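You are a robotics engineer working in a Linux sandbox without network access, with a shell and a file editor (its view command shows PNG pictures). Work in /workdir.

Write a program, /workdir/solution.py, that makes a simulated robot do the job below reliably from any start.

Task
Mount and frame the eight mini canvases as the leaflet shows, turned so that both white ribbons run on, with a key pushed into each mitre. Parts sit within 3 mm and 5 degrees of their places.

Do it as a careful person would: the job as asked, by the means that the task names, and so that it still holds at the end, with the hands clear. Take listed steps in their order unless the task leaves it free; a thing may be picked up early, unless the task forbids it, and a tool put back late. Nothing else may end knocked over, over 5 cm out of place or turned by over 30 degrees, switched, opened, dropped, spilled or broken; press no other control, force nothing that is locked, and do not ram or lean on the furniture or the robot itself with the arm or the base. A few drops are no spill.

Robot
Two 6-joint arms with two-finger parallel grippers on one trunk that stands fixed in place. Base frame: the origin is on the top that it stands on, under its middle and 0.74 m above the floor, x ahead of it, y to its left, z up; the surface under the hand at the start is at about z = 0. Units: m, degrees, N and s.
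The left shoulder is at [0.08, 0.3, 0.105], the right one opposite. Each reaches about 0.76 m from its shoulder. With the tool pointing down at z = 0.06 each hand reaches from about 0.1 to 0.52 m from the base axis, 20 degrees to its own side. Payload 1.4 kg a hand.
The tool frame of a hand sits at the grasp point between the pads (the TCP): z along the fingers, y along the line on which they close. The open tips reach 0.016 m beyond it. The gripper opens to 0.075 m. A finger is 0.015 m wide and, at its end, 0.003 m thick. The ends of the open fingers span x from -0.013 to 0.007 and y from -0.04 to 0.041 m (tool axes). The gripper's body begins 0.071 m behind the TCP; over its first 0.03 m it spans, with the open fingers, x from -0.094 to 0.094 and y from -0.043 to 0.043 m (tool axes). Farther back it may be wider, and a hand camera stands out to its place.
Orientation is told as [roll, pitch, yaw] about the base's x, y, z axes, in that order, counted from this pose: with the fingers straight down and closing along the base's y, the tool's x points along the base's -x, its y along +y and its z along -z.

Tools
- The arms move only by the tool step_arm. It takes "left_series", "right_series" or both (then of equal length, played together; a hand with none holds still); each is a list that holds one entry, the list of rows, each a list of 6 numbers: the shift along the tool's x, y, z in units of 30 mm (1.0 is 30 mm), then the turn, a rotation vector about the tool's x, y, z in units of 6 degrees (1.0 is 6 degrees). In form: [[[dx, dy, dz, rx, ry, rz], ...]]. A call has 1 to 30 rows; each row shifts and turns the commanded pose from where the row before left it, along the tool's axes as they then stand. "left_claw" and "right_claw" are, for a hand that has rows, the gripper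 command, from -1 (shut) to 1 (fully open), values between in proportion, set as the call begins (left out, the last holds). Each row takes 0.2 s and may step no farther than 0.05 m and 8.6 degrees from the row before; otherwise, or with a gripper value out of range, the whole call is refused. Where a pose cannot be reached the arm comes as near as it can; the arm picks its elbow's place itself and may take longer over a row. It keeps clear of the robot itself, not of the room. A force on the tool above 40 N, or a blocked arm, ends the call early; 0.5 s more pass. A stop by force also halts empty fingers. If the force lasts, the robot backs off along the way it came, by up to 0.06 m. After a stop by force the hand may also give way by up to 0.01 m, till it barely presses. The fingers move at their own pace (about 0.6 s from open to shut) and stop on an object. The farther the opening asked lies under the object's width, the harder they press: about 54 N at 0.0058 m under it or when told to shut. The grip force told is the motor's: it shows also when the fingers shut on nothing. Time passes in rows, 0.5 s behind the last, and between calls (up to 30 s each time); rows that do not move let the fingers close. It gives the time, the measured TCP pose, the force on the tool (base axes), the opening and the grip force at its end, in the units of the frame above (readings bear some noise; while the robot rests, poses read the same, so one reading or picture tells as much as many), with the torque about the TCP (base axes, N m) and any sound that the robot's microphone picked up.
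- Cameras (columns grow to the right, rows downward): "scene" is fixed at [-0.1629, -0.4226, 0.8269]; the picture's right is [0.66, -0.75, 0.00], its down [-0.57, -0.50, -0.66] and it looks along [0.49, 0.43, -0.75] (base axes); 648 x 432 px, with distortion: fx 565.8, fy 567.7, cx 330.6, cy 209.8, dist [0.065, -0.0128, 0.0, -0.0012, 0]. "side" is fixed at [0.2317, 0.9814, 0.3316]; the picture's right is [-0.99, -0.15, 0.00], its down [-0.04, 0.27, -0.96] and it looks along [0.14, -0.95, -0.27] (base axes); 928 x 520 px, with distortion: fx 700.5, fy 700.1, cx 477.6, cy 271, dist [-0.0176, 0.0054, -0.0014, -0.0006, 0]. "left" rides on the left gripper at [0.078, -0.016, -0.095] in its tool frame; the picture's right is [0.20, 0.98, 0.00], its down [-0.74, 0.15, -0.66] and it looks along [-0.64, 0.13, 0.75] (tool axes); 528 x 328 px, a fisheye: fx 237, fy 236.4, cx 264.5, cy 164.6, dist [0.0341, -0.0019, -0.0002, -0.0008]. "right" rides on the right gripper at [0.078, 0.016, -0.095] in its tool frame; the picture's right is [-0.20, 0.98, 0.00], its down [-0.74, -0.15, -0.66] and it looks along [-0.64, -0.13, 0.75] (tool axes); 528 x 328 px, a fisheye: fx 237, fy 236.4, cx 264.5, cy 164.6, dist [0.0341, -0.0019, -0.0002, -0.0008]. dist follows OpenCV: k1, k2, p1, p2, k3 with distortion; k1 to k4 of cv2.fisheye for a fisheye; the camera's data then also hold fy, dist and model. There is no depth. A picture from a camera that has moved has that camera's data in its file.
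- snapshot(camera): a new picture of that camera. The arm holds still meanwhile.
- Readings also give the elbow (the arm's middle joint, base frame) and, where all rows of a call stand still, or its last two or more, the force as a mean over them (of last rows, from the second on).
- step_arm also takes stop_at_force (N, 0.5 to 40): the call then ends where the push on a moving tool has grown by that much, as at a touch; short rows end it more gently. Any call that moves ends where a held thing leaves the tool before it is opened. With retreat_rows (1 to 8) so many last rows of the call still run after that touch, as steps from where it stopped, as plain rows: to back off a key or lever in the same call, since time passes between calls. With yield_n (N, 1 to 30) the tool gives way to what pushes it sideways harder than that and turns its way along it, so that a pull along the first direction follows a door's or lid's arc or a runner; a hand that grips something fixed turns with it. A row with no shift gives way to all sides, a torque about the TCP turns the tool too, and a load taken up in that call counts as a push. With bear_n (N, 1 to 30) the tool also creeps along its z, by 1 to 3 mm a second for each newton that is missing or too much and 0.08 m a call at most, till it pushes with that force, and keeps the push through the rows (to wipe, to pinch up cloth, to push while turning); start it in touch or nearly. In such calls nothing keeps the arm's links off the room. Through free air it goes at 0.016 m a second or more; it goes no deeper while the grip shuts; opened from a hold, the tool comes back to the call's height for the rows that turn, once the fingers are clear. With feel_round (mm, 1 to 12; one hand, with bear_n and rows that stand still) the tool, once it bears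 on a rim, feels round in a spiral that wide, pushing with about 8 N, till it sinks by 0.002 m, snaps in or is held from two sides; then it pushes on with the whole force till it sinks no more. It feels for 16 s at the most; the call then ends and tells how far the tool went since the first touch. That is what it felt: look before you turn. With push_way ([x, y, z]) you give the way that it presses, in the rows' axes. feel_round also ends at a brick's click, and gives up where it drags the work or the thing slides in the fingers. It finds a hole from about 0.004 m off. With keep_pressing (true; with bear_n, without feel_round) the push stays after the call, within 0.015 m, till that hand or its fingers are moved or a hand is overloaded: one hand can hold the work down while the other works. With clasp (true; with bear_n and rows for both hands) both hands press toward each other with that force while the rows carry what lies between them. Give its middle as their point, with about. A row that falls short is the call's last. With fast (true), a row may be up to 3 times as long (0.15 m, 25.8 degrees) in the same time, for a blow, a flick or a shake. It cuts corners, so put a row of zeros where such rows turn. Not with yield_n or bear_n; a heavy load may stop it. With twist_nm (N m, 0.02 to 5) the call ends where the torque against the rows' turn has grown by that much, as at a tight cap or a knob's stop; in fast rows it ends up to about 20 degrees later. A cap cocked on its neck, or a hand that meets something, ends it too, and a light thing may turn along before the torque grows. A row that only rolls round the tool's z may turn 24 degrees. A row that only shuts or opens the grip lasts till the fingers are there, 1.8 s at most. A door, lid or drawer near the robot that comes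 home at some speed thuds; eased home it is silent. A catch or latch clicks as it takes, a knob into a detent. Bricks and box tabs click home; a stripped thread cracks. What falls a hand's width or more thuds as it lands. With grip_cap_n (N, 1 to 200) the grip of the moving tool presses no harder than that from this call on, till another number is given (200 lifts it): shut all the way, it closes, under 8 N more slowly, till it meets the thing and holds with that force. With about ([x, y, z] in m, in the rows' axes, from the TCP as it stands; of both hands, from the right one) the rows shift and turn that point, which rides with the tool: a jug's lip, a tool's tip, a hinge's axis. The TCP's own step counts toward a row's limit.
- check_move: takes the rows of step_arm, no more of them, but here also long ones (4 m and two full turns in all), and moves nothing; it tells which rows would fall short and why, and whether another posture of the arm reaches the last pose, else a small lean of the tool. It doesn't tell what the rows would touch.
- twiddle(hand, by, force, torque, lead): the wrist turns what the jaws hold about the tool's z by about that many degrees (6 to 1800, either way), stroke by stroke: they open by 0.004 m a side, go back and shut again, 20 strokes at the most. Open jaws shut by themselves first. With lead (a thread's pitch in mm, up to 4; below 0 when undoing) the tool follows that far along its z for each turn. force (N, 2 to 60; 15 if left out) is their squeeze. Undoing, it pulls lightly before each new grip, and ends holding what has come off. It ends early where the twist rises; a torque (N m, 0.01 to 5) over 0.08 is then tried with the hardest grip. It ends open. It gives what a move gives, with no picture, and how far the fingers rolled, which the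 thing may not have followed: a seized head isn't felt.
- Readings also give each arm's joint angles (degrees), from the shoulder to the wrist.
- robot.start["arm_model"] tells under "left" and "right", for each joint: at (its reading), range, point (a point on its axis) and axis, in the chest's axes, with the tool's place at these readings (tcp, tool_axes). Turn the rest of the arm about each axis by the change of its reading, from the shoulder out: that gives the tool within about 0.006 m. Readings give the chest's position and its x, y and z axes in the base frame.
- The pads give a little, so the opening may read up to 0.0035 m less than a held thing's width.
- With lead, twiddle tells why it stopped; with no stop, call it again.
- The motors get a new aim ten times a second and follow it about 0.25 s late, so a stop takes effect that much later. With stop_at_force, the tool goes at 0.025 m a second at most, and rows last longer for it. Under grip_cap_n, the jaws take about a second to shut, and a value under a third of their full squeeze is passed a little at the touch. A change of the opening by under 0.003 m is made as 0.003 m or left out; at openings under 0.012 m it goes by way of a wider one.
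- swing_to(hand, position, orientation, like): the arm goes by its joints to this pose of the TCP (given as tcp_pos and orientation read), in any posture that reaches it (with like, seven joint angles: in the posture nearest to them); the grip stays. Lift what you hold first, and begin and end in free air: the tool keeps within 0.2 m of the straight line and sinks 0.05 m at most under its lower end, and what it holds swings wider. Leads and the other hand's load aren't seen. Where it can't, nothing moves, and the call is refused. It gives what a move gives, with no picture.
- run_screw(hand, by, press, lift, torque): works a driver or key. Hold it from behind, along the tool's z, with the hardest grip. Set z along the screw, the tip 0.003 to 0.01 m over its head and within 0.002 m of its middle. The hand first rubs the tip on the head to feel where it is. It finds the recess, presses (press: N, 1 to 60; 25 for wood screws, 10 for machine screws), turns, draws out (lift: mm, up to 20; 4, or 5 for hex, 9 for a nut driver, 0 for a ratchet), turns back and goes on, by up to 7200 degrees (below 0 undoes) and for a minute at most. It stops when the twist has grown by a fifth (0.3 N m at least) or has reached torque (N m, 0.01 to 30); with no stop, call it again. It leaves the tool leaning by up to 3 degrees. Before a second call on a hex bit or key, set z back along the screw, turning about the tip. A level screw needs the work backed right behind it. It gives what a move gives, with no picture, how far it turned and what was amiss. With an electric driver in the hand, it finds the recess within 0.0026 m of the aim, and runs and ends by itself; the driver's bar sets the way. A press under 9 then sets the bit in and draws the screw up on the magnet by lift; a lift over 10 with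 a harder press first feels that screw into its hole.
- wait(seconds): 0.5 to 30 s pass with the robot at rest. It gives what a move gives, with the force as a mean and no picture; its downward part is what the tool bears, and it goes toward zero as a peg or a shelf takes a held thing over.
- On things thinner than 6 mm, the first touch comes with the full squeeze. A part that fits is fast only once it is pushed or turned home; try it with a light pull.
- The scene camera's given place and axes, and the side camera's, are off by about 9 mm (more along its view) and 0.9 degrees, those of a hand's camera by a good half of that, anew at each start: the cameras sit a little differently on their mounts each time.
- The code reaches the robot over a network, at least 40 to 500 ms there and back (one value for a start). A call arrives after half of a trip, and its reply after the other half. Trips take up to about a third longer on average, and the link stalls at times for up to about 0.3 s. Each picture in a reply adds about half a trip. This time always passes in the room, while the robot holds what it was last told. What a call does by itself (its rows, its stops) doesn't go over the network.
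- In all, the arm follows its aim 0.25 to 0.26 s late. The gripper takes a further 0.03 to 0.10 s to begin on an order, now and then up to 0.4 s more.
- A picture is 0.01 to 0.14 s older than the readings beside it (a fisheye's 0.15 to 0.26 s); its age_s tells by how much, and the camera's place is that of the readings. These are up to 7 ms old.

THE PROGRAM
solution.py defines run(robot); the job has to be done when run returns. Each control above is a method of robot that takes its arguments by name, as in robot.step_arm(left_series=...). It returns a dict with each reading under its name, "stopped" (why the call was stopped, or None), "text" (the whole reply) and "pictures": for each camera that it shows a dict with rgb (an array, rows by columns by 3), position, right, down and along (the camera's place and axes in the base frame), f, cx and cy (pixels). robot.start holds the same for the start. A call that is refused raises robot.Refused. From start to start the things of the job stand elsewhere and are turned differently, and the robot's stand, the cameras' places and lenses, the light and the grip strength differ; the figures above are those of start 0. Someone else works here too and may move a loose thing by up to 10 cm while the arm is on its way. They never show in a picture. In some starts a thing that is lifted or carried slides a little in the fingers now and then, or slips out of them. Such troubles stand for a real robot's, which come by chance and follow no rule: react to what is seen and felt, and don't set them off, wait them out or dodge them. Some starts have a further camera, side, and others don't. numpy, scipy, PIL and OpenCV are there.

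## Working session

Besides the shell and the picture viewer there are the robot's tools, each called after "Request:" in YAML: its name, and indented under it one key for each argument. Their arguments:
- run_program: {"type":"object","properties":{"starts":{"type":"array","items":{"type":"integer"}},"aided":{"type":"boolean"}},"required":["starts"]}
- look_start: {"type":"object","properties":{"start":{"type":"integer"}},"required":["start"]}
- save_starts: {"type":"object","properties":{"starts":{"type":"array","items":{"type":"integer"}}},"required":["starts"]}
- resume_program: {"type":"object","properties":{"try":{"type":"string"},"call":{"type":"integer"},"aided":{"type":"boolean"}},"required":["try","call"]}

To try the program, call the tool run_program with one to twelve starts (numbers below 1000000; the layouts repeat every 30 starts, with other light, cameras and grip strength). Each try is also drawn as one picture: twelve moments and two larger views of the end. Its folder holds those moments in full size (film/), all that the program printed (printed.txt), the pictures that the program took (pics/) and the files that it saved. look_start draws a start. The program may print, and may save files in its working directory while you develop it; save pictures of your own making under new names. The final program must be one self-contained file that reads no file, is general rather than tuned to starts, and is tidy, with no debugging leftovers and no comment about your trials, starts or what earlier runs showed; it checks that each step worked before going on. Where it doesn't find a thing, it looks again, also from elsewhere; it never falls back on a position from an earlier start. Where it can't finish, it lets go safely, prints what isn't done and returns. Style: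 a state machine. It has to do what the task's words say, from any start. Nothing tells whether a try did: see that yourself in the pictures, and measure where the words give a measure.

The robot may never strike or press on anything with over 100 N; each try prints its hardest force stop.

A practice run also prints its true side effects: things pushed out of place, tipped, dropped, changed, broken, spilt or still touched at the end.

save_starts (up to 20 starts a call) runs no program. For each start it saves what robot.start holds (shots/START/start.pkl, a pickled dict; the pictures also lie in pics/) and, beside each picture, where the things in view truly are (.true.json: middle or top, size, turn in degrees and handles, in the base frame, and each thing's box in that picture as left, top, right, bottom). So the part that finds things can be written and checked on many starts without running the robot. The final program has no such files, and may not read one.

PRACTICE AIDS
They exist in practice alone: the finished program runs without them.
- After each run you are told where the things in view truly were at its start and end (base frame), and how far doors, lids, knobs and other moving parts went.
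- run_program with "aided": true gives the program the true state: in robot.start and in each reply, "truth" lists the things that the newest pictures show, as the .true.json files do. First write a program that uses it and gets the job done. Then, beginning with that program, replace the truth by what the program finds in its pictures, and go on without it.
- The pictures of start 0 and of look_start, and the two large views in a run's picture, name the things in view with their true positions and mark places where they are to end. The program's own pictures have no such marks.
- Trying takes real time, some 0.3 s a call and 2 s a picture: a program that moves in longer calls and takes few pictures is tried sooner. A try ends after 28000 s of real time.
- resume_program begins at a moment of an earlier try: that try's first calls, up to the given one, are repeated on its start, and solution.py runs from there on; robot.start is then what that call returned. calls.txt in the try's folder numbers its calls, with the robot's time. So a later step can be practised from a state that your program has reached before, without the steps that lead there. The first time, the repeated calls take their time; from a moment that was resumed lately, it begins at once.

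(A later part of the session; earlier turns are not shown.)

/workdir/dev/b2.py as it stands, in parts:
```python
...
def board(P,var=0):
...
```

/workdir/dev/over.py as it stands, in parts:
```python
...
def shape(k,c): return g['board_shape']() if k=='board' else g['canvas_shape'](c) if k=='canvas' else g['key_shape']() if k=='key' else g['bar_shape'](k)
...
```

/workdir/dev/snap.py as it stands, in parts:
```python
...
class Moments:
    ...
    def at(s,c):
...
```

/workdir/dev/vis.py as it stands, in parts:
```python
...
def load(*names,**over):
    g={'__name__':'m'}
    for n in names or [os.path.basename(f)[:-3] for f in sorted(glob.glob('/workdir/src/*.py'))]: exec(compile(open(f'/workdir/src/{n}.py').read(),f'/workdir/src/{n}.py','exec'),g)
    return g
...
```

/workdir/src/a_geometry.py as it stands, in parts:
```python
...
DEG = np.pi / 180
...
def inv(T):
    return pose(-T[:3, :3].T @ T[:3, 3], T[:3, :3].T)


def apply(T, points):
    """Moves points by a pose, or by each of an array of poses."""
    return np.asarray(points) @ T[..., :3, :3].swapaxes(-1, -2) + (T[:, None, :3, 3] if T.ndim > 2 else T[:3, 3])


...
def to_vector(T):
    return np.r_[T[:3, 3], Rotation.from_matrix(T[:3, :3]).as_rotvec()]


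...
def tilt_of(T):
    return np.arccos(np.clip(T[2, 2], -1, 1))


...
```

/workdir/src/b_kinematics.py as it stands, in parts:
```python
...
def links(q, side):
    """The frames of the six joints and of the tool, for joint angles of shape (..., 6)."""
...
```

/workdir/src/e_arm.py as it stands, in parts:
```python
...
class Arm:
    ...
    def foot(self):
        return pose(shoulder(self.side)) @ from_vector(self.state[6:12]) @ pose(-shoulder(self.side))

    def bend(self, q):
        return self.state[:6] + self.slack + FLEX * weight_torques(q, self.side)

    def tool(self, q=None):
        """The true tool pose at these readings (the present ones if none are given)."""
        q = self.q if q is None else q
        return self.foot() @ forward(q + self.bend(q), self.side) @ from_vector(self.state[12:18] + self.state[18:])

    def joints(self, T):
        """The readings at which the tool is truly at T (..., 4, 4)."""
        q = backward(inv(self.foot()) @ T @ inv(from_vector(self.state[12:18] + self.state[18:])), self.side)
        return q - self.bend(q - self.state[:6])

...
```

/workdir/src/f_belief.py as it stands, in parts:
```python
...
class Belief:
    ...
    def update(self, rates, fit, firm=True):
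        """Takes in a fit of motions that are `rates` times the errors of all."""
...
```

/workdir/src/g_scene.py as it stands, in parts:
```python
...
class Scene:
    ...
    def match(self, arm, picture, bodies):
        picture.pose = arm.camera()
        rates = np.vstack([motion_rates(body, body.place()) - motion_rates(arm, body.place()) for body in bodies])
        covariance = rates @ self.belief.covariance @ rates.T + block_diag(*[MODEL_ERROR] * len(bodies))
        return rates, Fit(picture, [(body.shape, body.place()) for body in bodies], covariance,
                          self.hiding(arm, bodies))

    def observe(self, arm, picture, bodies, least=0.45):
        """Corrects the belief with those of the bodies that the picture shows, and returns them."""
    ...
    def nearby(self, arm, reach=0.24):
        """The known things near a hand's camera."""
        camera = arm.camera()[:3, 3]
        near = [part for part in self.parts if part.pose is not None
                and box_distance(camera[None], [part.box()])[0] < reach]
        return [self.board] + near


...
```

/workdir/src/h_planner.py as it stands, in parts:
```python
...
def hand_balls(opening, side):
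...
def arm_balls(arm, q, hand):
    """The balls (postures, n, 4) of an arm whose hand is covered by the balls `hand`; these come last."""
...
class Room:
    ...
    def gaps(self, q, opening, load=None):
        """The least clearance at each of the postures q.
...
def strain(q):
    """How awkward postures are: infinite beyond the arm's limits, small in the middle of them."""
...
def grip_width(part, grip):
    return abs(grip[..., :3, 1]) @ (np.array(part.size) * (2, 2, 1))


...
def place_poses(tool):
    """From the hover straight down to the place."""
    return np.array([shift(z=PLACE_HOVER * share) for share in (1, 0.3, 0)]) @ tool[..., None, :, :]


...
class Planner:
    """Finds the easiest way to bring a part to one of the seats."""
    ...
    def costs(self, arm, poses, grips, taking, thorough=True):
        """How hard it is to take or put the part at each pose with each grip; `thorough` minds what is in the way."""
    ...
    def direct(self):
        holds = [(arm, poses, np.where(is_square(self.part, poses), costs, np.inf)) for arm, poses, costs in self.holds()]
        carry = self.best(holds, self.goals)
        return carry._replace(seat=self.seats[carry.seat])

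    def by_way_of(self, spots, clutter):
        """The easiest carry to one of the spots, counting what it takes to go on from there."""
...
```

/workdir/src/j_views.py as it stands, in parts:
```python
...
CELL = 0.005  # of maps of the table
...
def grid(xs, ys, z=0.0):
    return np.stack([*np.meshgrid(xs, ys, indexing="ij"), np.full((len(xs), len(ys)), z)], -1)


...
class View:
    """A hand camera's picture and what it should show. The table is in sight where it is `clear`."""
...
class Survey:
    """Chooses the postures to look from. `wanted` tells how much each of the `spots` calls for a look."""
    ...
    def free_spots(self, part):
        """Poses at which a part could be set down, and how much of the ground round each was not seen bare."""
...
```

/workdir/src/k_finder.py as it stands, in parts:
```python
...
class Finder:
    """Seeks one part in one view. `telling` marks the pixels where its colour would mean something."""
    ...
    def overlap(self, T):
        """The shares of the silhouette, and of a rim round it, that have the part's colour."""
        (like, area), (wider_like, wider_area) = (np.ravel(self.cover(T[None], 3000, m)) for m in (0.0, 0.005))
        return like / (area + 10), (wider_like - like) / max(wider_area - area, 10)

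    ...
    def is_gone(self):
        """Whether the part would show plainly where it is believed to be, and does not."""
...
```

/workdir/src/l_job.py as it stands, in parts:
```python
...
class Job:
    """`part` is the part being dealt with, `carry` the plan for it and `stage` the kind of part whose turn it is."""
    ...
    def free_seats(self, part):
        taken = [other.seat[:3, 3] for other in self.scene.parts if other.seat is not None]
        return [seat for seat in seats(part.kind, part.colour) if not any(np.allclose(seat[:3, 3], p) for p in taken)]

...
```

```bash
cd /workdir && cat dev/snap.py dev/conf.py dev/held.py dev/fv.py dev/replay.py dev/feas.py
```

```text
"""snap.py rundir... : replays a run with its own program; stores the whole scene before each picture is used (rundir/snaps.pkl)"""
from replay import *
import io,contextlib
def snaps(d):
    g=program(d+'/solution.py'); R=Replay(d); out={}; old=g['Scene'].snapshot; J=[]
    oi=g['Job'].__init__
    def init(s,r): oi(s,r); J.append(s)
    g['Job'].__init__=init
    def snap(self,arm):
        import inspect
        r=old(self,arm); st=[f.function for f in inspect.stack(0)[1:6] if f.function not in('f','<module>','run','_main')]
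        A=lambda a:{k:np.copy(v) if isinstance(v,np.ndarray) else v for k,v in vars(a).items() if k not in('robot','belief','load')}
        j=J[0]
        out[R.i]=dict(stack=st,arm=arm.name,arms=[A(a) for a in self.arms],cov=self.belief.covariance.astype(np.float64).copy(),board=self.board.pose,leaf=self.leaflet_places,
            parts=[(p.pose,p.seat,p.holder and p.holder.name) for p in self.parts],part=j.part and self.parts.index(j.part),grip=j.carry and j.carry.grip,seat=j.carry and j.carry.seat,misses=j.misses)
        return r
    g['Scene'].snapshot=snap
    with contextlib.redirect_stdout(io.StringIO()):
        try: g['run'](R)
        except Done: pass
    pickle.dump(out,open(d+'/snaps.pkl','wb')); return out
class Moments:
    def __init__(s,g,tag):
        s.g=g; s.d=rundir(tag); s.L=records(s.d); s.S=pickle.load(open(s.d+'/snaps.pkl','rb'))
        class R: start=dec(s.L[0][2])
        s.R=R
    def at(s,c):
        g=s.g; st=s.S[c]; sc=g['Scene'](s.R); sc.belief.covariance=st['cov'].copy(); sc.board.pose=st['board']; sc.leaflet_places=st['leaf']
        arms={a.name:a for a in sc.arms}
        for a,v in zip(sc.arms,st['arms']): vars(a).update({k:np.copy(x) if isinstance(x,np.ndarray) else x for k,x in v.items()})
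        for p,(T,seat,h) in zip(sc.parts,st['parts']):
            p.pose,p.seat,p.holder=T,seat,arms.get(h)
            if h: arms[h].load=p
        arm=arms[st['arm']]; pic=g['Picture'](list(dec(s.L[c][2])['pictures'].values())[0]); pic.pose=arm.camera()
        return sc,arm,pic,None if st['part'] is None else sc.parts[st['part']],st
if __name__=='__main__':
    for t in sys.argv[1:]: print(t,len(snaps(rundir(t))))
from snap import *
from vis import *
g=load(); globals().update(g)
for tag in sys.argv[1:]:
    M=Moments(g,tag)
    for c,st in M.S.items():
        if st['stack'][:1]!=['take_in'] or st['stack'][1] not in('approach','descend','check_seats'): continue
        sc,arm,pic,part,_=M.at(c)
        if part is None or part.pose is None or st['stack'][1]=='check_seats' and st['stack'][2]!='release': continue
        _,fit=sc.match(arm,pic,[part]); T=fit.pose(); part.pose=T
        F=Finder(View(sc,arm,pic),part); ins,rim=F.overlap(T); rt=F.ribbon_turn(T) if part.colour else 0
        if fit.shares[0]<.55 or ins<.55 or rim>.4 or rt: print(tag[4:],c,st['stack'][1],part.name,'share %.2f n%d in %.2f rim %.2f'%(fit.shares[0],fit.counts[0],ins,rim),rt and round(rt/DEG),'pitch %.0f'%np.degrees(np.arccos(-arm.tool()[2,2])),'gone' if F.is_gone() else '')
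from snap import *
from vis import *
import collections
g=load(); globals().update(g); S=collections.defaultdict(list)
for tag in sys.argv[1:]:
    M=Moments(g,tag)
    for c,st in M.S.items():
        if st['stack'][0]!='look': continue
        sc,arm,pic,part,_=M.at(c)
        if not arm.load: continue
        _,t=sc.match(arm,pic,[part]); l=Fit(pic,t.bodies,t.covariance+in_hand(part.pose,SLIDE),t.others)
        doubt = t.covariance + np.linalg.solve(l.covariance @ l.information + np.eye(6), l.covariance); su=l.motion@np.linalg.solve(doubt,l.motion)
        S[part.kind,st['stack'][1]].append(t.shares[0])
        d=to_vector(pose(-PINCH)@part.pose@from_vector(l.motion)@inv(part.pose)@pose(PINCH))
        if su>25 and l.shares[0]>t.shares[0]-.02 and l.shares[0]>.45: print(tag[4:],c,st['stack'][1],part.name,'tight %.2f loose %.2f n%d su %.0f'%(t.shares[0],l.shares[0],l.counts[0],su),'dx %.1f dz %.1f ry %.1f'%(d[0]*1e3,d[2]*1e3,d[4]/DEG))
for k,v in sorted(S.items()): print(k,len(v),np.percentile(v,[0,10,50,90]).round(2))
"""fv.py ncols scale w h tag:call[:partname]... : fit of the part in hand/at hand, cropped round it"""
from snap import *
from vis import *
g=load(); globals().update(g)
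Ms={}; ims=[]; w,h=int(sys.argv[3]),int(sys.argv[4])
for a in sys.argv[5:]:
    tag,c,*nm=a.split(':'); c=int(c); M=Ms[tag]=Ms.get(tag) or Moments(g,tag)
    while c not in M.S: c+=1
    sc,arm,pic,part,st=M.at(c)
    bodies=sc.nearby(arm) if nm==['all'] else [part]
    _,fit=sc.match(arm,pic,bodies); u=pic.pixels(apply(part.place(),[(0,0,.008)]))[0]
    x0,y0=max(0,int(u[0]-w/2)),max(0,int(u[1]-h/2))
    ims.append(draw(pic.rgb,[] if nm==['raw'] else dots(fit),float(sys.argv[2]),(x0,y0,x0+w,y0+h),text=a.split('_')[1]+' %.2f'%fit.shares[bodies.index(part)]))
tile(ims,int(sys.argv[1]),'/workdir/v/a.png')
import pickle,cv2,numpy as np,sys,glob
sys.path.insert(0,'/workdir/dev')
def records(d):
    f=open(d+'/rec.pkl','rb'); L=[]
    while True:
        try: L.append(pickle.load(f))
        except EOFError: return L
def dec(r):
    if isinstance(r,dict) and r.get('pictures'):
        r=dict(r,pictures={k:dict(p,rgb=cv2.imdecode(np.frombuffer(p['rgb'],np.uint8),1)) for k,p in r['pictures'].items()})
    return r
class Done(BaseException): pass
class Replay:
    replay=True
    class Refused(Exception): pass
    def __init__(s,d,stop=None):
        s.L=records(d); s.start=dec(s.L[0][2]); s.i=0; s.stop=stop
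    def __getattr__(s,name):
        def call(**kw):
            s.i+=1
            if s.i>=len(s.L) or (s.stop and s.i>s.stop): raise Done
            n,k,r=s.L[s.i]
            if n!=name: print('DIVERGED at',s.i,n,name); raise Done
            if isinstance(r,str): raise s.Refused(r)
            return dec(r)
        return call
def program(f):
    g={'__name__':'m'}; exec(compile(open(f).read(),f,'exec'),g); return g
def rundir(tag): return sorted(glob.glob(f'/workdir/runs/{tag}'))[-1]
from fake import *
import time
g=load(); globals().update(g)
for s in (map(int,sys.argv[1:]) if sys.argv[1:] else range(30)):
    R=Fake(s); j=Job(R); sc=j.scene; sc.board.assume(flat(.271 if s==23 else .321,BY[s],0),lying(10,1)); sc.leaflet_places=(LEAF.get(s,0)+np.array([-3,3]))*MM; fill(g,sc,s); o=[]; t=time.time()
    if s==1: sc.parts[2].assume(flat(.624,-.472,-136*DEG),lying(1,1))
    j.survey=sv=Survey.__new__(Survey); sv.scene=sc; sv.map=grid(np.arange(0.05, 0.6, CELL), np.arange(-0.6, 0.6, CELL)); sv.bare=sv.map[...,1]<BY[s]+.33
    for kind in ('canvas','short bar','long bar','key'):
        todo=[p for p in sc.parts if p.kind==kind and p.pose is not None]
        o+=['?']*sum(p.kind==kind and p.pose is None for p in sc.parts)
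        while todo:
            p=min(todo,key=lambda p:Planner(sc,p,j.free_seats(p)).direct().cost); c=j.plan(p)
            if not np.isfinite(c.cost) or p.detours>3: o.append('XX'+p.name[:3]); c=c._replace(seat=j.free_seats(p)[0])
            else:
                pit=np.degrees(np.arccos(np.clip(-c.grip[2,2],-1,1))); o.append('%s%s%.1f'%('*' if c.seat is None else '',c.arm.name[0],c.cost)+('/%d'%round(pit) if pit>1 else ''))
            if c.seat is None: p.pose=c.goal; p.detours+=1
            else: p.seat=c.seat; p.pose=sc.board.pose@p.seat; todo.remove(p)
        o.append('|')
    print(s,BY[s],' '.join(o),'%.0fs'%(time.time()-t),flush=True)
```

```bash
cd /workdir/dev && export OMP_NUM_THREADS=1 OPENBLAS_NUM_THREADS=1 && ls ../runs | tail -30 && (timeout 500 python conf.py 016_start0 016_start18 016_start5 > /tmp/c1.txt & timeout 500 python conf.py 016_start29 016_start13 016_start9 > /tmp/c2.txt; wait; cat /tmp/c1.txt /tmp/c2.txt)
```

```text
009_start25
010_start13
010_start29
010_start4
010_start9
011_start13
011_start21
011_start4
011_start9
012_start31
012_start33
012_start35
012_start38
012_start42
012_start46
012_start47
012_start53
012_start59
013_start0
013_start10
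014_start0
015_start0
015_start1
015_start4
016_start0
016_start13
016_start18
016_start29
016_start5
016_start9
start0 190 descend teal canvas share 0.46 n31 in 0.78 rim 0.07 0.0 pitch 10 
start0 202 descend teal canvas share 0.49 n33 in 0.64 rim 0.01 None pitch 8 
start0 204 descend teal canvas share 0.51 n35 in 0.61 rim 0.03 None pitch 9 
start0 346 descend short bar share 0.54 n79 in 0.97 rim 0.07 0 pitch 0 
start0 427 descend long bar share 0.54 n61 in 0.98 rim -0.06 0 pitch 0 
start0 474 check_seats key share 0.97 n37 in 0.23 rim 0.13 0 pitch 1 
start0 590 check_seats key share 0.89 n31 in 0.26 rim 0.36 0 pitch 1 
start0 629 check_seats key share 0.79 n30 in 0.23 rim 0.49 0 pitch 1 
start0 683 check_seats key share 1.00 n39 in 0.26 rim 0.07 0 pitch 2 
start18 167 descend teal canvas share 0.40 n27 in 0.39 rim 0.03 None pitch 28 
start18 172 descend teal canvas share 0.41 n28 in 0.33 rim 0.03 None pitch 27 
start18 220 descend teal canvas share 0.51 n35 in 0.56 rim 0.01 0.0 pitch 27 
start18 222 descend teal canvas share 0.50 n34 in 0.61 rim 0.03 None pitch 28 
start18 224 descend teal canvas share 0.51 n35 in 0.60 rim 0.02 None pitch 28 
start18 230 descend teal canvas share 0.37 n25 in 0.25 rim 0.03 0.0 pitch 37 
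start18 237 descend teal canvas share 0.51 n35 in 0.52 rim 0.02 None pitch 29 
start18 239 descend teal canvas share 0.43 n29 in 0.36 rim 0.03 None pitch 28 
start18 244 descend teal canvas share 0.41 n28 in 0.29 rim 0.01 None pitch 28 
start18 249 descend teal canvas share 0.34 n23 in 0.36 rim 0.02 0.0 pitch 27 
start18 254 descend teal canvas share 0.44 n30 in 0.38 rim 0.02 None pitch 28 
start18 259 descend teal canvas share 0.26 n18 in 0.26 rim 0.03 0.0 pitch 36 
start18 266 descend teal canvas share 0.49 n33 in 0.47 rim 0.02 None pitch 29 
start18 270 approach blue canvas share 0.46 n37 in 0.62 rim 0.00 0.0 pitch 47 
start18 272 descend blue canvas share 0.38 n23 in 0.76 rim 0.02 None pitch 48 
start18 275 approach blue canvas share 0.42 n34 in 0.71 rim 0.03 0.0 pitch 48 
start18 293 approach blue canvas share 0.42 n34 in 0.63 rim 0.02 0.0 pitch 48 
start18 297 approach blue canvas share 0.50 n40 in 0.69 rim 0.02 0.0 pitch 47 
start18 299 descend blue canvas share 0.40 n24 in 0.77 rim 0.02 None pitch 48 
start18 302 approach blue canvas share 0.50 n40 in 0.71 rim 0.02 0.0 pitch 48 
start18 304 descend blue canvas share 0.39 n24 in 0.77 rim 0.06 None pitch 48 
start18 307 approach blue canvas share 0.42 n34 in 0.67 rim 0.03 0.0 pitch 48 
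start18 311 approach blue canvas share 0.39 n31 in 0.78 rim 0.02 0.0 pitch 43 
start18 315 approach blue canvas share 0.45 n36 in 0.68 rim 0.03 0.0 pitch 48 
start18 321 approach blue canvas share 0.41 n33 in 0.67 rim 0.02 0.0 pitch 48 
start18 325 approach blue canvas share 0.42 n34 in 0.66 rim 0.01 0.0 pitch 48 
start5 143 descend teal canvas share 0.56 n38 in 0.38 rim 0.01 0.0 pitch 28 
start5 193 descend teal canvas share 0.52 n33 in 0.26 rim 0.03 0.0 pitch 36 
start5 365 check_seats key share 0.97 n29 in 0.36 rim 0.17 0 pitch 1 
start5 390 check_seats key share 0.87 n33 in 0.32 rim 0.24 0 pitch 2 
start5 419 check_seats key share 1.00 n35 in 0.34 rim 0.19 0 pitch 12 
start13 47 approach yellow canvas share 0.01 n1 in 0.31 rim 0.29 None pitch 0 
start9 48 approach pink canvas share 0.06 n4 in 0.00 rim 0.00 None pitch 0 gone
start9 152 descend purple canvas share 0.66 n45 in 0.47 rim 0.02 0.0 pitch 20 
start9 236 descend purple canvas share 0.75 n51 in 0.49 rim 0.01 0.0 pitch 20 
start9 243 descend purple canvas share 0.75 n51 in 0.46 rim 0.01 0.0 pitch 20 
start9 250 descend purple canvas share 0.71 n48 in 0.45 rim 0.02 0.0 pitch 20 
start9 257 descend purple canvas share 0.69 n47 in 0.46 rim 0.01 0.0 pitch 20 
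start9 260 approach purple canvas share 0.84 n57 in 0.51 rim 0.03 0.0 pitch 28 
start9 262 descend purple canvas share 0.78 n53 in 0.32 rim -0.00 0.0 pitch 29 
start9 265 approach purple canvas share 0.82 n56 in 0.51 rim 0.02 0.0 pitch 28 
start9 267 descend purple canvas share 0.87 n59 in 0.34 rim 0.01 0.0 pitch 28 
start9 275 descend purple canvas share 0.53 n34 in 0.83 rim 0.07 0.0 pitch 21 
start9 470 check_seats key share 0.94 n31 in 0.32 rim 0.26 0 pitch 1 
start9 509 check_seats key share 0.98 n40 in 0.32 rim 0.11 0 pitch 2 
start9 537 check_seats key share 0.75 n30 in 0.11 rim 0.20 0 pitch 1 
```

```bash
cd /workdir/dev && export OMP_NUM_THREADS=1 OPENBLAS_NUM_THREADS=1 && python fv.py 3 3 170 130 016_start18:275 016_start18:299 016_start18:259 016_start18:249 016_start5:193 016_start9:262
```

```text
(no output)
```

View /workdir/v/a.png

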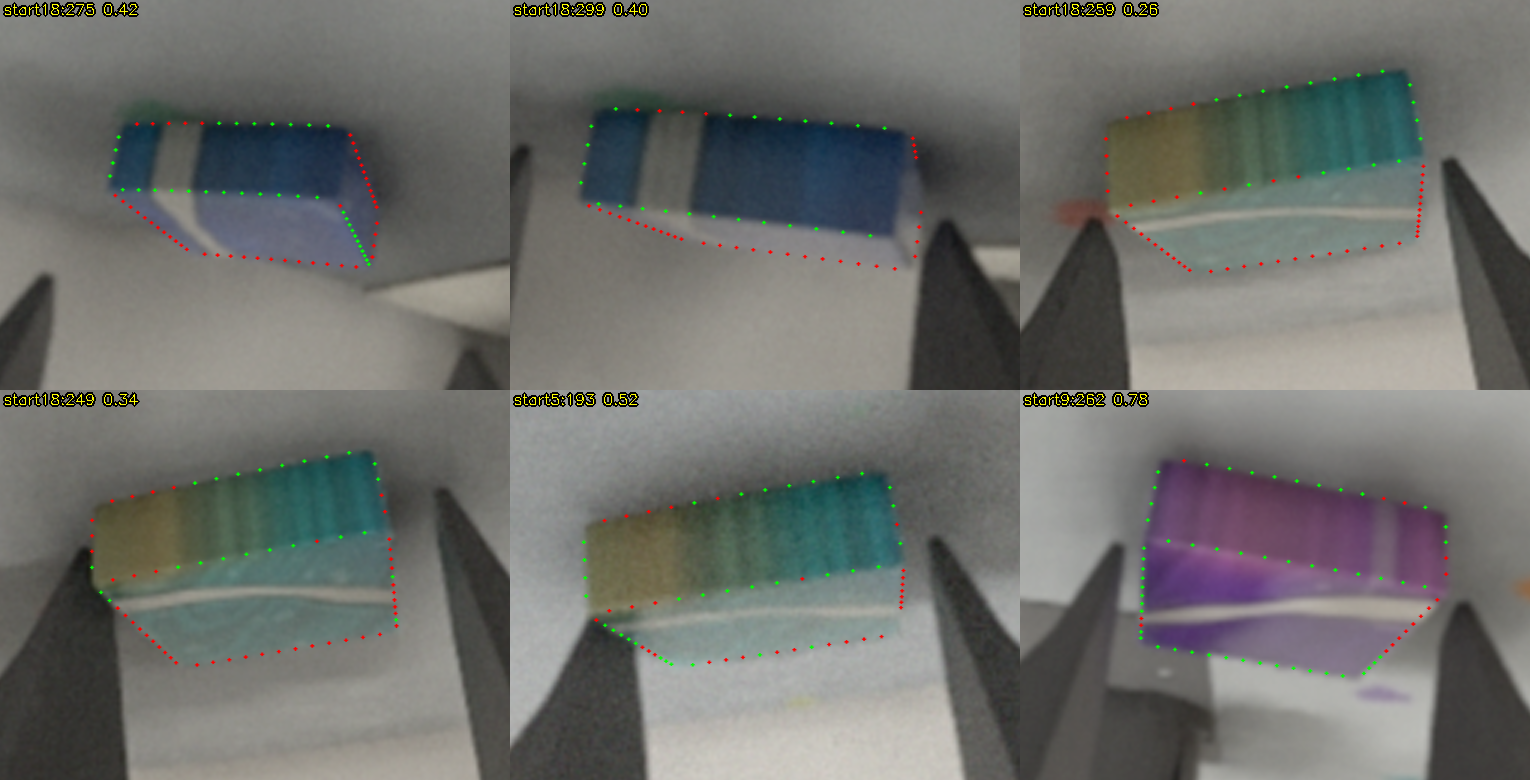

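```bash
cd /workdir/dev && export OMP_NUM_THREADS=1 OPENBLAS_NUM_THREADS=1 && grep -h "LOST" ../runs/016_start*/out.txt | head -50; cat > gone.py <<'E'
from snap import *
from vis import *
g=load(); globals().update(g)
for tag in sys.argv[1:]:
    M=Moments(g,tag)
    for c,st in M.S.items():
        if st['stack'][:1]!=['take_in']: continue
        sc,arm,pic,part,_=M.at(c)
        if sc.board.pose is None: continue
        seen=sc.observe(arm,pic,sc.nearby(arm,0.3)); V=None
        for p in sc.nearby(arm,.3)[1:]:
            if p in seen:
                if p is part and p.kind=='key' and p.seat is None and st['stack'][1] in('approach','descend'):
                    V=V or View(sc,arm,pic); print(tag[4:],c,'key on table in %.2f rim %.2f'%Finder(V,p).overlap(p.pose))
                continue
            V=V or View(sc,arm,pic); F=Finder(V,p)
            if F.is_gone():
                _,fit=sc.match(arm,pic,[p]); print(tag[4:],c,st['stack'][1],p.name,'SEATED' if p.seat is not None else '','share %.2f n%d'%(fit.shares[0],fit.counts[0]),'in %.2f rim %.2f'%F.overlap(p.pose),flush=True)
E
(timeout 550 python gone.py 016_start0 016_start18 016_start5 > /tmp/c1.txt & timeout 550 python gone.py 016_start29 016_start13 016_start9 > /tmp/c2.txt; wait; cat /tmp/c1.txt /tmp/c2.txt)
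```

```text
[171 310s]    LOST green canvas True
[195 369s]    LOST teal canvas True
[270 490s]    LOST red canvas True
[399 670s]    LOST long bar True
[275 487s]    LOST blue canvas False
[293 539s]    LOST blue canvas False
[307 570s]    LOST blue canvas False
[311 578s]    LOST blue canvas False
[315 587s]    LOST blue canvas False
[321 608s]    LOST blue canvas False
[325 621s]    LOST blue canvas False
[216 435s]    LOST purple canvas False
[225 463s]    LOST purple canvas False
[227 466s]    LOST purple canvas False
[229 470s]    LOST purple canvas False
[48 149s]    LOST pink canvas False
start0 455 key on table in 0.74 rim -0.01
start0 457 key on table in 0.80 rim -0.01
start0 477 key on table in 0.77 rim 0.01
start0 479 key on table in 0.78 rim 0.03
start0 567 key on table in 0.80 rim 0.01
start0 569 key on table in 0.81 rim -0.01
start0 593 key on table in 0.78 rim 0.01
start0 595 key on table in 0.86 rim 0.03
start0 633 key on table in 0.77 rim 0.02
start0 637 key on table in 0.78 rim 0.03
start0 648 key on table in 0.83 rim 0.00
start0 650 key on table in 0.85 rim -0.01
start5 344 key on table in 0.79 rim 0.01
start5 346 key on table in 0.84 rim 0.01
start5 367 key on table in 0.77 rim 0.01
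start5 371 key on table in 0.83 rim 0.04
start5 392 key on table in 0.77 rim -0.01
start5 394 key on table in 0.82 rim 0.00
start5 423 key on table in 0.65 rim 0.01
start5 427 key on table in 0.61 rim 0.01
start5 432 key on table in 0.65 rim 0.00
start5 437 key on table in 0.59 rim 0.00
start5 444 key on table in 0.59 rim 0.01
start5 449 key on table in 0.66 rim 0.00
start5 454 key on table in 0.61 rim 0.01
start5 458 key on table in 0.60 rim 0.00
start5 463 key on table in 0.68 rim -0.00
start9 48 approach pink canvas  share 0.07 n5 in 0.00 rim 0.00
start9 447 key on table in 0.82 rim 0.01
start9 449 key on table in 0.87 rim -0.00
start9 451 key on table in 0.86 rim 0.01
start9 472 key on table in 0.82 rim 0.01
start9 474 key on table in 0.84 rim 0.01
start9 512 key on table in 0.80 rim -0.01
start9 514 key on table in 0.83 rim -0.00
start9 516 key on table in 0.85 rim -0.00
start9 539 key on table in 0.87 rim 0.01
start9 543 key on table in 0.89 rim 0.00
```

```bash
cd /workdir && grep -n -B6 -A6 "LOST green" runs/016_start0/out.txt runs/016_start*/out.txt | cut -c1-220 | head -40; grep -l "LOST green" runs/016*/out.txt; ls runs/016_start0
```

```text
runs/016_start0/out.txt-77-[159 286s] release -> choose [-0.53 -0.31  0.21  0.13  0.26 -0.19] m0 n0 [-0.1 -1.8 -3. ] 
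runs/016_start0/out.txt-78-[159 286s] choose -> approach green canvas (0.104 0.154 -0.000 y-177 t0) right cost 1.22 pitch 20 STAGE (0.138 0.001 0.000 y166 t0) sb0 
runs/016_start0/out.txt-79-[162 296s] approach -> descend [  2.00   0.37 -48.04   0.25   0.24  -0.34] 
runs/016_start0/out.txt-80-[166 300s] descend -> grip [ 1.30 -1.17  0.71  0.02  0.36  0.02] 
runs/016_start0/out.txt-81-[167 302s] grip -> lift 0.0492 
runs/016_start0/out.txt-82-[169 304s] lift -> bring  
runs/016_start0/out.txt:83:[171 310s]    LOST green canvas True
runs/016_start0/out.txt-84-[172 312s] bring -> search  
runs/016_start0/out.txt-85-[174 317s] search -> search missing teal,gree 
runs/016_start0/out.txt-86-[176 323s]    found teal canvas (0.497 -0.319 -0.000 y7 t0) 
runs/016_start0/out.txt-87-[176 323s] search -> search missing gree 
runs/016_start0/out.txt-88-[178 326s] search -> search missing gree 
runs/016_start0/out.txt-89-[181 334s] search -> search missing gree 
--
runs/016_start0/out.txt-77-[159 286s] release -> choose [-0.53 -0.31  0.21  0.13  0.26 -0.19] m0 n0 [-0.1 -1.8 -3. ] 
runs/016_start0/out.txt-78-[159 286s] choose -> approach green canvas (0.104 0.154 -0.000 y-177 t0) right cost 1.22 pitch 20 STAGE (0.138 0.001 0.000 y166 t0) sb0 
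runs/016_start0/out.txt-79-[162 296s] approach -> descend [  2.00   0.37 -48.04   0.25   0.24  -0.34] 
runs/016_start0/out.txt-80-[166 300s] descend -> grip [ 1.30 -1.17  0.71  0.02  0.36  0.02] 
runs/016_start0/out.txt-81-[167 302s] grip -> lift 0.0492 
runs/016_start0/out.txt-82-[169 304s] lift -> bring  
runs/016_start0/out.txt:83:[171 310s]    LOST green canvas True
runs/016_start0/out.txt-84-[172 312s] bring -> search  
runs/016_start0/out.txt-85-[174 317s] search -> search missing teal,gree 
runs/016_start0/out.txt-86-[176 323s]    found teal canvas (0.497 -0.319 -0.000 y7 t0) 
runs/016_start0/out.txt-87-[176 323s] search -> search missing gree 
runs/016_start0/out.txt-88-[178 326s] search -> search missing gree 
runs/016_start0/out.txt-89-[181 334s] search -> search missing gree 
runs/016_start0/out.txt
calls.txt
film
film.png
out.txt
pics
printed.txt
rec.pkl
snaps.pkl
solution.py
```

```bash
cd /workdir && grep -n -B6 -A1 "LOST teal\|LOST red" runs/016_start0/out.txt | cut -c1-220; cd dev; export OMP_NUM_THREADS=1 OPENBLAS_NUM_THREADS=1; cat > t7.py <<'E'
from snap import *
from vis import *
g=load(); globals().update(g)
M=Moments(g,'016_start0')
for c in (169,193,268):
    while c not in M.S: c-=1
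    sc,arm,pic,part,st=M.at(c)
    look_=sc.observe(arm,pic,sc.nearby(arm))
    j=Job.__new__(Job); j.scene=sc
    sv=j.survey=Survey.__new__(Survey); sv.scene=sc; sv.map=grid(np.arange(0.05, 0.6, CELL), np.arange(-0.6, 0.6, CELL)); sv.bare=np.ones(sv.map.shape[:2],bool)
    P=Planner(sc,part,j.free_seats(part)); print(c,part.name,st['stack'],to_vector(part.pose).round(4),P.direct().cost)
    spots,cl=sv.free_spots(part); print(len(spots)); c_=P.by_way_of(spots,cl); print(c_.cost)
    g_=inv(part.pose)[None]; print(grip_width(part,g_), np.isfinite(P.costs(arm,spots,g_,False,False)).sum(), np.isfinite(P.costs(arm,spots,g_,False,True)).sum())
    T=spots[0]@g_[0]; print(apply(T,hand_balls(0.055,arm.side)[:,:3])[:,2].min())
E
python t7.py
```

```text
91-[183 341s] search -> search missing  
92-[183 341s] choose -> approach teal canvas (0.497 -0.318 -0.000 y7 t0) right cost 0.98 pitch 10 STAGE (0.118 -0.100 0.000 y-65 t0) sb0 
93-[186 354s] approach -> descend [  3.11   1.61 -50.58  -0.20  -0.05   0.36] 
94-[190 358s] descend -> grip [-1.26 -0.85  1.38  0.17 -0.11 -0.20] 
95-[191 360s] grip -> lift 0.0492 
96-[193 362s] lift -> bring  
97:[195 369s]    LOST teal canvas True
98-[196 371s] bring -> search  
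--
125-[258 466s] release -> choose [-0.38  0.09 -0.12  0.34 -0.05 -0.03] m0 n0 [ 0.1 -0.1 -2.3] 
126-[258 466s] choose -> approach red canvas (0.138 -0.215 -0.000 y-164 t0) right cost 1.09 pitch 10 STAGE (0.138 0.001 0.000 y166 t0) sb0 
127-[261 475s] approach -> descend [ -2.85   0.57 -49.84  -0.30  -0.18   0.20] 
128-[265 479s] descend -> grip [-0.83 -0.07  0.94 -0.19  0.01  0.14] 
129-[266 480s] grip -> lift 0.0492 
130-[268 483s] lift -> bring  
131:[270 490s]    LOST red canvas True
132-[271 492s] bring -> search  
169 green canvas ['look', 'lift'] [ 1.7000e-03 -1.0000e-04  2.1300e-02 -2.0302e+00 -2.0340e+00  3.5120e-01] inf
350
inf
[0.04976662] 112 0
0.0046950712874800175
193 teal canvas ['look', 'lift'] [-1.5000e-03  0.0000e+00  1.9700e-02 -2.1312e+00  2.1312e+00 -1.8430e-01] inf
350
inf
[0.0496] 107 0
0.004336398585199564
268 red canvas ['look', 'lift'] [-1.7000e-03  0.0000e+00  2.0300e-02 -3.1285e+00  4.9000e-03 -2.5940e-01] inf
350
0.8382424561325087
[0.04979621] 111 29
0.005016421245139667
```

```bash
cd /workdir/dev; export OMP_NUM_THREADS=1 OPENBLAS_NUM_THREADS=1; cat >> t7.py <<'E'
    q=arm.joints(place_poses(spots[:,None]@g_)); ok=np.isfinite(strain(q).max(-1))[:,0]; qq=q[ok,0,-1]
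    R=P.rooms[arm]; gp=R.gaps(qq,0.056); print(np.percentile(gp,[0,50,100]))
    b=arm_balls(arm,qq,hand_balls(0.056,arm.side)); print('low',np.percentile((b[...,2]-b[...,3]).min(1),[0,50,100]), 'spot z', spots[0][2,3], tilt_of(spots[0])/DEG)
    print(to_vector(inv(spots[ok][0]@g_[0])@arm.tool(qq[0]))*1e3, to_vector(inv(arm.tool(qq[0]))@arm.foot()@links(qq[0]+arm.bend(qq[0]),arm.side)[6])*1e3)
E
python t7.py
```

```text
169 green canvas ['look', 'lift'] [ 1.7000e-03 -1.0000e-04  2.1300e-02 -2.0302e+00 -2.0340e+00  3.5120e-01] inf
350
inf
[0.04976662] 112 0
0.0046950712874800175
[-5.91220360e-02  2.91722534e-06  1.20565350e-04]
low [0.00199453 0.00200209 0.00202009] spot z 0.0 0.0
[-0.00069774 -0.00997477 -0.0053676   0.02245611  0.00205606 -0.00804492] [ 0.35655901 -0.12244848  1.2284215  -0.51676213 -0.25033811  0.75909326]
193 teal canvas ['look', 'lift'] [-1.5000e-03  0.0000e+00  1.9700e-02 -2.1312e+00  2.1312e+00 -1.8430e-01] inf
350
inf
[0.0496] 107 0
0.004336398585199564
[-0.13055168 -0.00324516 -0.00313447]
low [0.00145226 0.00146241 0.00147759] spot z 0.0 0.0
[ 0.00624341 -0.00412128 -0.00830991  0.00434739  0.0037173   0.00054843] [ 0.7668552   0.15770926  1.5666631  -2.40115446  1.16014162 -0.11827791]
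268 red canvas ['look', 'lift'] [-1.7000e-03  0.0000e+00  2.0300e-02 -3.1285e+00  4.9000e-03 -2.5940e-01] inf
350
0.8382424561325087
[0.04979621] 111 29
0.005016421245139667
[-0.11837117  0.00116663  0.0012662 ]
low [0.0021863  0.00219733 0.00221134] spot z 0.0 0.0
[ 0.00643366  0.0044112  -0.00867702 -0.01017767  0.00031071 -0.00041317] [ 1.62227144 -0.5715486   1.69053562 -0.53649129  3.58956814 -1.31960867]
```

```bash
cd /workdir/dev && export OMP_NUM_THREADS=1 OPENBLAS_NUM_THREADS=1 && (timeout 550 python held.py 016_start0 016_start18 016_start5 > /tmp/c1.txt & timeout 550 python held.py 016_start29 016_start13 016_start9 > /tmp/c2.txt; wait; cat /tmp/c1.txt /tmp/c2.txt)
```

```text
start0 443 aim long bar tight 0.67 loose 0.68 n46 su 52 dx 0.9 dz -0.5 ry 3.1
start0 487 aim key tight 0.23 loose 0.52 n23 su 101 dx 0.8 dz -0.7 ry 7.6
start0 489 aim key tight 0.32 loose 0.55 n26 su 86 dx 0.8 dz -0.8 ry 7.4
start0 660 aim key tight 0.58 loose 0.57 n25 su 109 dx -0.3 dz 1.6 ry 6.0
start0 668 aim key tight 0.34 loose 0.54 n25 su 116 dx -1.0 dz 2.3 ry 9.8
start0 670 aim key tight 0.33 loose 0.57 n26 su 81 dx -0.7 dz 1.7 ry 7.7
start0 672 aim key tight 0.39 loose 0.59 n24 su 90 dx 2.4 dz -4.0 ry -14.9
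start5 112 aim red canvas tight 0.78 loose 0.86 n56 su 26 dx 0.6 dz -1.2 ry -0.5
start5 127 bring orange canvas tight 0.60 loose 0.86 n56 su 41 dx 0.8 dz -1.0 ry -1.8
start5 157 bring purple canvas tight 0.54 loose 0.81 n55 su 57 dx 0.4 dz 1.1 ry -0.3
start5 232 bring green canvas tight 0.15 loose 0.80 n51 su 66 dx 11.4 dz 4.3 ry 1.8
start5 383 aim key tight 0.42 loose 0.50 n24 su 217 dx -0.2 dz 2.5 ry 10.2
start5 406 aim key tight 0.57 loose 0.59 n27 su 63 dx -0.3 dz 1.5 ry 4.8
start5 408 aim key tight 0.37 loose 0.60 n28 su 48 dx -0.7 dz 1.3 ry 7.5
start5 412 aim key tight 0.33 loose 0.48 n21 su 69 dx 0.7 dz -2.3 ry -8.7
start5 414 aim key tight 0.48 loose 0.67 n31 su 75 dx 1.0 dz -3.0 ry -6.1
('canvas', 'aim') 69 [0.54 0.72 0.87 0.96]
('canvas', 'bring') 27 [0.15 0.58 0.76 0.88]
('canvas', 'lift') 29 [0.11 0.47 0.76 0.91]
('canvas', 'press') 22 [0.75 0.8  0.93 0.97]
('key', 'aim') 70 [0.21 0.26 0.35 0.58]
('key', 'bring') 10 [0.33 0.47 0.63 0.79]
('key', 'lift') 9 [0.61 0.64 0.7  0.76]
('key', 'press') 13 [0.27 0.31 0.43 0.7 ]
('long bar', 'aim') 14 [0.67 0.76 0.78 0.9 ]
('long bar', 'bring') 5 [0.72 0.73 0.81 0.85]
('long bar', 'lift') 5 [0.69 0.7  0.78 0.82]
('long bar', 'press') 4 [0.71 0.74 0.8  0.87]
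('short bar', 'aim') 14 [0.6  0.64 0.82 0.87]
('short bar', 'bring') 5 [0.69 0.73 0.81 0.85]
('short bar', 'lift') 5 [0.57 0.58 0.64 0.76]
('short bar', 'press') 4 [0.68 0.72 0.83 0.86]
start13 118 bring yellow canvas tight 0.16 loose 0.75 n51 su 664 dx 0.6 dz 5.3 ry -0.5
start9 58 bring red canvas tight 0.28 loose 0.97 n66 su 349 dx 0.4 dz 3.2 ry -1.0
start9 278 lift purple canvas tight 0.72 loose 0.77 n46 su 26 dx -1.5 dz 2.4 ry -3.4
start9 280 bring purple canvas tight 0.69 loose 0.70 n45 su 52 dx -1.7 dz 2.2 ry -3.9
start9 383 aim long bar tight 0.56 loose 0.88 n111 su 69 dx 0.3 dz -0.3 ry 0.8
start9 385 press long bar tight 0.51 loose 0.86 n108 su 73 dx 0.1 dz -0.4 ry 1.0
start9 393 aim long bar tight 0.17 loose 0.94 n119 su 421 dx 0.0 dz -0.2 ry -1.7
start9 395 press long bar tight 0.23 loose 0.94 n118 su 388 dx -0.1 dz 0.1 ry -1.9
start9 397 press long bar tight 0.12 loose 0.81 n87 su 569 dx -0.2 dz 0.3 ry -2.6
start9 399 press long bar tight 0.77 loose 0.77 n88 su 48 dx -0.8 dz -0.1 ry 0.4
start9 432 aim long bar tight 0.29 loose 0.79 n91 su 87 dx -0.0 dz 0.0 ry 0.9
start9 434 press long bar tight 0.06 loose 0.84 n92 su 1452 dx -0.1 dz -0.0 ry 4.1
start9 438 press long bar tight 0.71 loose 0.73 n72 su 31 dx 0.6 dz -1.7 ry 1.0
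start9 482 aim key tight 0.57 loose 0.59 n26 su 131 dx -0.3 dz 1.7 ry 7.1
start9 484 aim key tight 0.36 loose 0.55 n26 su 30 dx 2.2 dz -3.5 ry -6.3
start9 488 aim key tight 0.36 loose 0.49 n22 su 52 dx -1.1 dz 2.2 ry 7.2
start9 490 aim key tight 0.45 loose 0.67 n29 su 38 dx 1.0 dz -2.2 ry -7.8
start9 526 aim key tight 0.42 loose 0.50 n22 su 310 dx 0.3 dz 2.3 ry 14.2
('canvas', 'aim') 81 [0.52 0.66 0.85 0.96]
('canvas', 'bring') 31 [0.16 0.59 0.74 0.88]
('canvas', 'lift') 28 [0.4 0.6 0.8 0.9]
('canvas', 'press') 23 [0.75 0.77 0.9  0.97]
('key', 'aim') 35 [0.33 0.4  0.72 0.9 ]
('key', 'bring') 4 [0.68 0.68 0.77 0.84]
('key', 'lift') 4 [0.64 0.66 0.7  0.75]
('key', 'press') 12 [0.5  0.53 0.81 0.97]
('long bar', 'aim') 21 [0.18 0.56 0.78 0.88]
('long bar', 'bring') 3 [0.76 0.76 0.76 0.86]
('long bar', 'lift') 4 [0.6  0.62 0.69 0.81]
('long bar', 'press') 8 [0.   0.04 0.37 0.8 ]
('short bar', 'aim') 16 [0.76 0.77 0.84 0.89]
('short bar', 'bring') 4 [0.74 0.75 0.8  0.83]
('short bar', 'lift') 4 [0.7  0.7  0.73 0.82]
('short bar', 'press') 5 [0.77 0.79 0.84 0.88]
```

```bash
cd /workdir/dev && export OMP_NUM_THREADS=1 OPENBLAS_NUM_THREADS=1 && grep -h "key\|aim\|press" ../runs/016_start0/out.txt | tail -42 | cut -c1-150; python fv.py 3 5 100 90 016_start0:481:all 016_start0:485:all 016_start0:487:all 016_start0:658:all 016_start0:660:all 016_start0:668:all
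```

```text
[403 690s] aim -> press [-0.40 -0.50 12.42 -0.82  0.17 -0.12] m0 n2 [-2.3  0.4 -0.4] 
[405 692s] press -> release [-0.43 -0.42 -0.11 -0.17 -0.07 -0.07] m0 n0 [ 3.1 -1.3  7.8] 
[432 730s] bring -> aim long bar (0.235 0.078 0.055 y90 t0) left cost 0.00 pitch 0 seat (0.235 0.075 0.014 y90 t0) sb0 
[443 741s] aim -> press [ 0.23  0.54 11.66  1.00 -1.54 -0.15] m0 n3 [-1.   0.  -0.2] 
[445 744s] press -> release [-0.61  0.09  0.33 -0.17  0.16 -0.19] m0 n0 [ 1.3 -2.9  2.7] 
[452 755s] choose -> approach key (0.339 0.359 -0.000 y112 t0) left cost 0.01 pitch 0 seat (0.239 0.220 0.028 y45 t0) sb0 
[462 774s] bring -> aim key (0.241 0.219 0.068 y45 t1) left cost 0.00 pitch 0 seat (0.239 0.220 0.028 y45 t0) sb0 
[469 782s] aim -> press [-0.22  0.93  7.39 -0.11  0.28 -0.28] m0 n1 [-0.5  0.2  0.3] 
[471 784s] press -> release [-0.36  0.24  0.08 -0.19 -0.22  0.11] m0 n0 [0.4 0.1 5. ] 
[474 788s] choose -> approach key (0.313 -0.219 -0.000 y162 t0) right cost 0.01 pitch 0 seat (0.238 -0.069 0.028 y135 t0) sb0 
[484 806s] bring -> aim key (0.240 -0.068 0.068 y135 t0) right cost 0.01 pitch 1 seat (0.238 -0.069 0.028 y135 t0) sb0 
[489 811s]    MOVED key held [   1.24    0.02   25.89 -123.90 -123.91    6.92]
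[497 820s] aim -> press [ 0.33  0.60  9.57  9.51 -0.09  0.21] m0 n4 [-1.7 -2.   5.2] 
[500 826s] press -> aim [ 0.17  0.87 18.43 -0.19 -0.34 -0.02] m1 n0 [-0.2 -0.8 -1.9] 
[509 836s] aim -> press [ 0.04 -0.05  9.35  0.80  0.02  0.46] m1 n2 [-2.4 -1.8  6.8] 
[512 840s] press -> aim [ 0.40 -1.14 18.98 -0.75 -0.33  0.18] m2 n0 [-0.5 -0.7 -2.3] 
[521 849s] aim -> press [ 0.65 -0.04  9.60  0.76  0.02  0.41] m2 n2 [-1.2 -1.8  5.7] 
[524 853s] press -> aim [ 1.47 -0.33 18.43 -0.21 -0.22  0.49] m3 n0 [ 0.   0.7 -1.4] 
[535 864s] aim -> press [-0.47  0.80  9.55  0.41  0.16 -0.13] m3 n3 [-2.4 -2.5  4.5] 
[538 869s] press -> aim [-0.37  0.25 17.11  0.30  0.18 -0.11] m4 n0 [ 0.1  0.  -2.6] 
[555 886s] aim -> press [-0.12 -0.08  9.62  1.11 -0.00 -0.69] m4 n6 [-1.9 -3.1  6.3] 
[559 891s] press -> bring [-0.33  0.05 44.93 -0.05 -0.33 -0.46] m5 n0 [-0.5 -0.8 -2.2] 
[561 895s] bring -> set_down key (0.306 -0.334 0.040 y148 t0) right cost 0.88 pitch 11 STAGE (0.306 -0.334 0.000 y148 t0) sb2 
[565 901s] choose -> approach key (0.386 -0.239 -0.000 y-101 t0) right cost 0.02 pitch 0 seat (0.238 -0.069 0.028 y-45 t0) sb0 
[574 915s] bring -> aim key (0.240 -0.068 0.070 y-45 t0) right cost 0.01 pitch 1 seat (0.238 -0.069 0.028 y-45 t0) sb0 
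[585 927s] aim -> press [-0.07 -0.26  7.56 -0.36  0.15 -0.20] m0 n3 [-0.5 -0.9  2.1] 
[587 930s] press -> release [-0.05  0.14 -1.30 -0.12  0.14 -0.17] m0 n0 [ 1.3 -0.1  5.6] 
[590 933s] choose -> approach key (0.306 -0.331 -0.000 y148 t0) right cost 0.36 pitch 0 seat (0.397 -0.069 0.028 y45 t0) sb2 
[601 958s] bring -> aim key (0.398 -0.070 0.069 y44 t0) right cost 0.27 pitch 1 seat (0.397 -0.069 0.028 y45 t0) sb2 
[612 969s] aim -> press [-0.14 -0.24  8.57  0.37  0.61  0.55] m0 n3 [-2.1 -1.5  4.5] 
[615 974s] press -> aim [ 0.26 -0.98 18.47 -0.00 -0.89 -0.21] m1 n0 [ 0.2  0.6 -2.1] 
[624 983s] aim -> press [-0.56  0.20  7.96  0.07  0.61  0.92] m1 n2 [-0.2  1.3  1.8] 
[626 985s] press -> release [-0.92  0.17  0.29  0.07  0.17 -0.07] m1 n0 [1.5 1.7 3.8] 
[629 989s] choose -> approach key (0.134 0.240 -0.000 y-106 t0) left cost 1.47 pitch 10 STAGE (0.252 0.376 0.000 y-76 t0) sb0 
[642 1013s] bring -> set_down key (0.252 0.378 0.041 y-76 t0) left cost 0.81 pitch 10 STAGE (0.252 0.376 0.000 y-76 t0) sb0 
[646 1019s] choose -> approach key (0.250 0.377 0.000 y-75 t0) left cost 0.01 pitch 0 seat (0.398 0.219 0.028 y-45 t0) sb0 
[655 1032s] bring -> aim key (0.400 0.218 0.068 y-46 t1) left cost 0.01 pitch 0 seat (0.398 0.219 0.028 y-45 t0) sb0 
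[660 1037s]    MOVED key held [  -0.05   -0.00   28.17  124.72 -124.39   -5.53]
[670 1046s]    MOVED key held [   1.90   -0.12   29.81  119.87 -119.46  -14.85]
[672 1048s]    MOVED key held [  -0.74   -0.15   26.18  127.49 -127.02    0.40]
[678 1054s] aim -> press [ 0.11 -0.34  5.56  2.14  1.37 -0.28] m0 n9 [-3.  -0.6 -0.1] 
[680 1056s] press -> release [-0.15 -0.57  1.12 -0.13  0.02 -0.19] m0 n0 [ 0.1 -0.6  4. ] 
```

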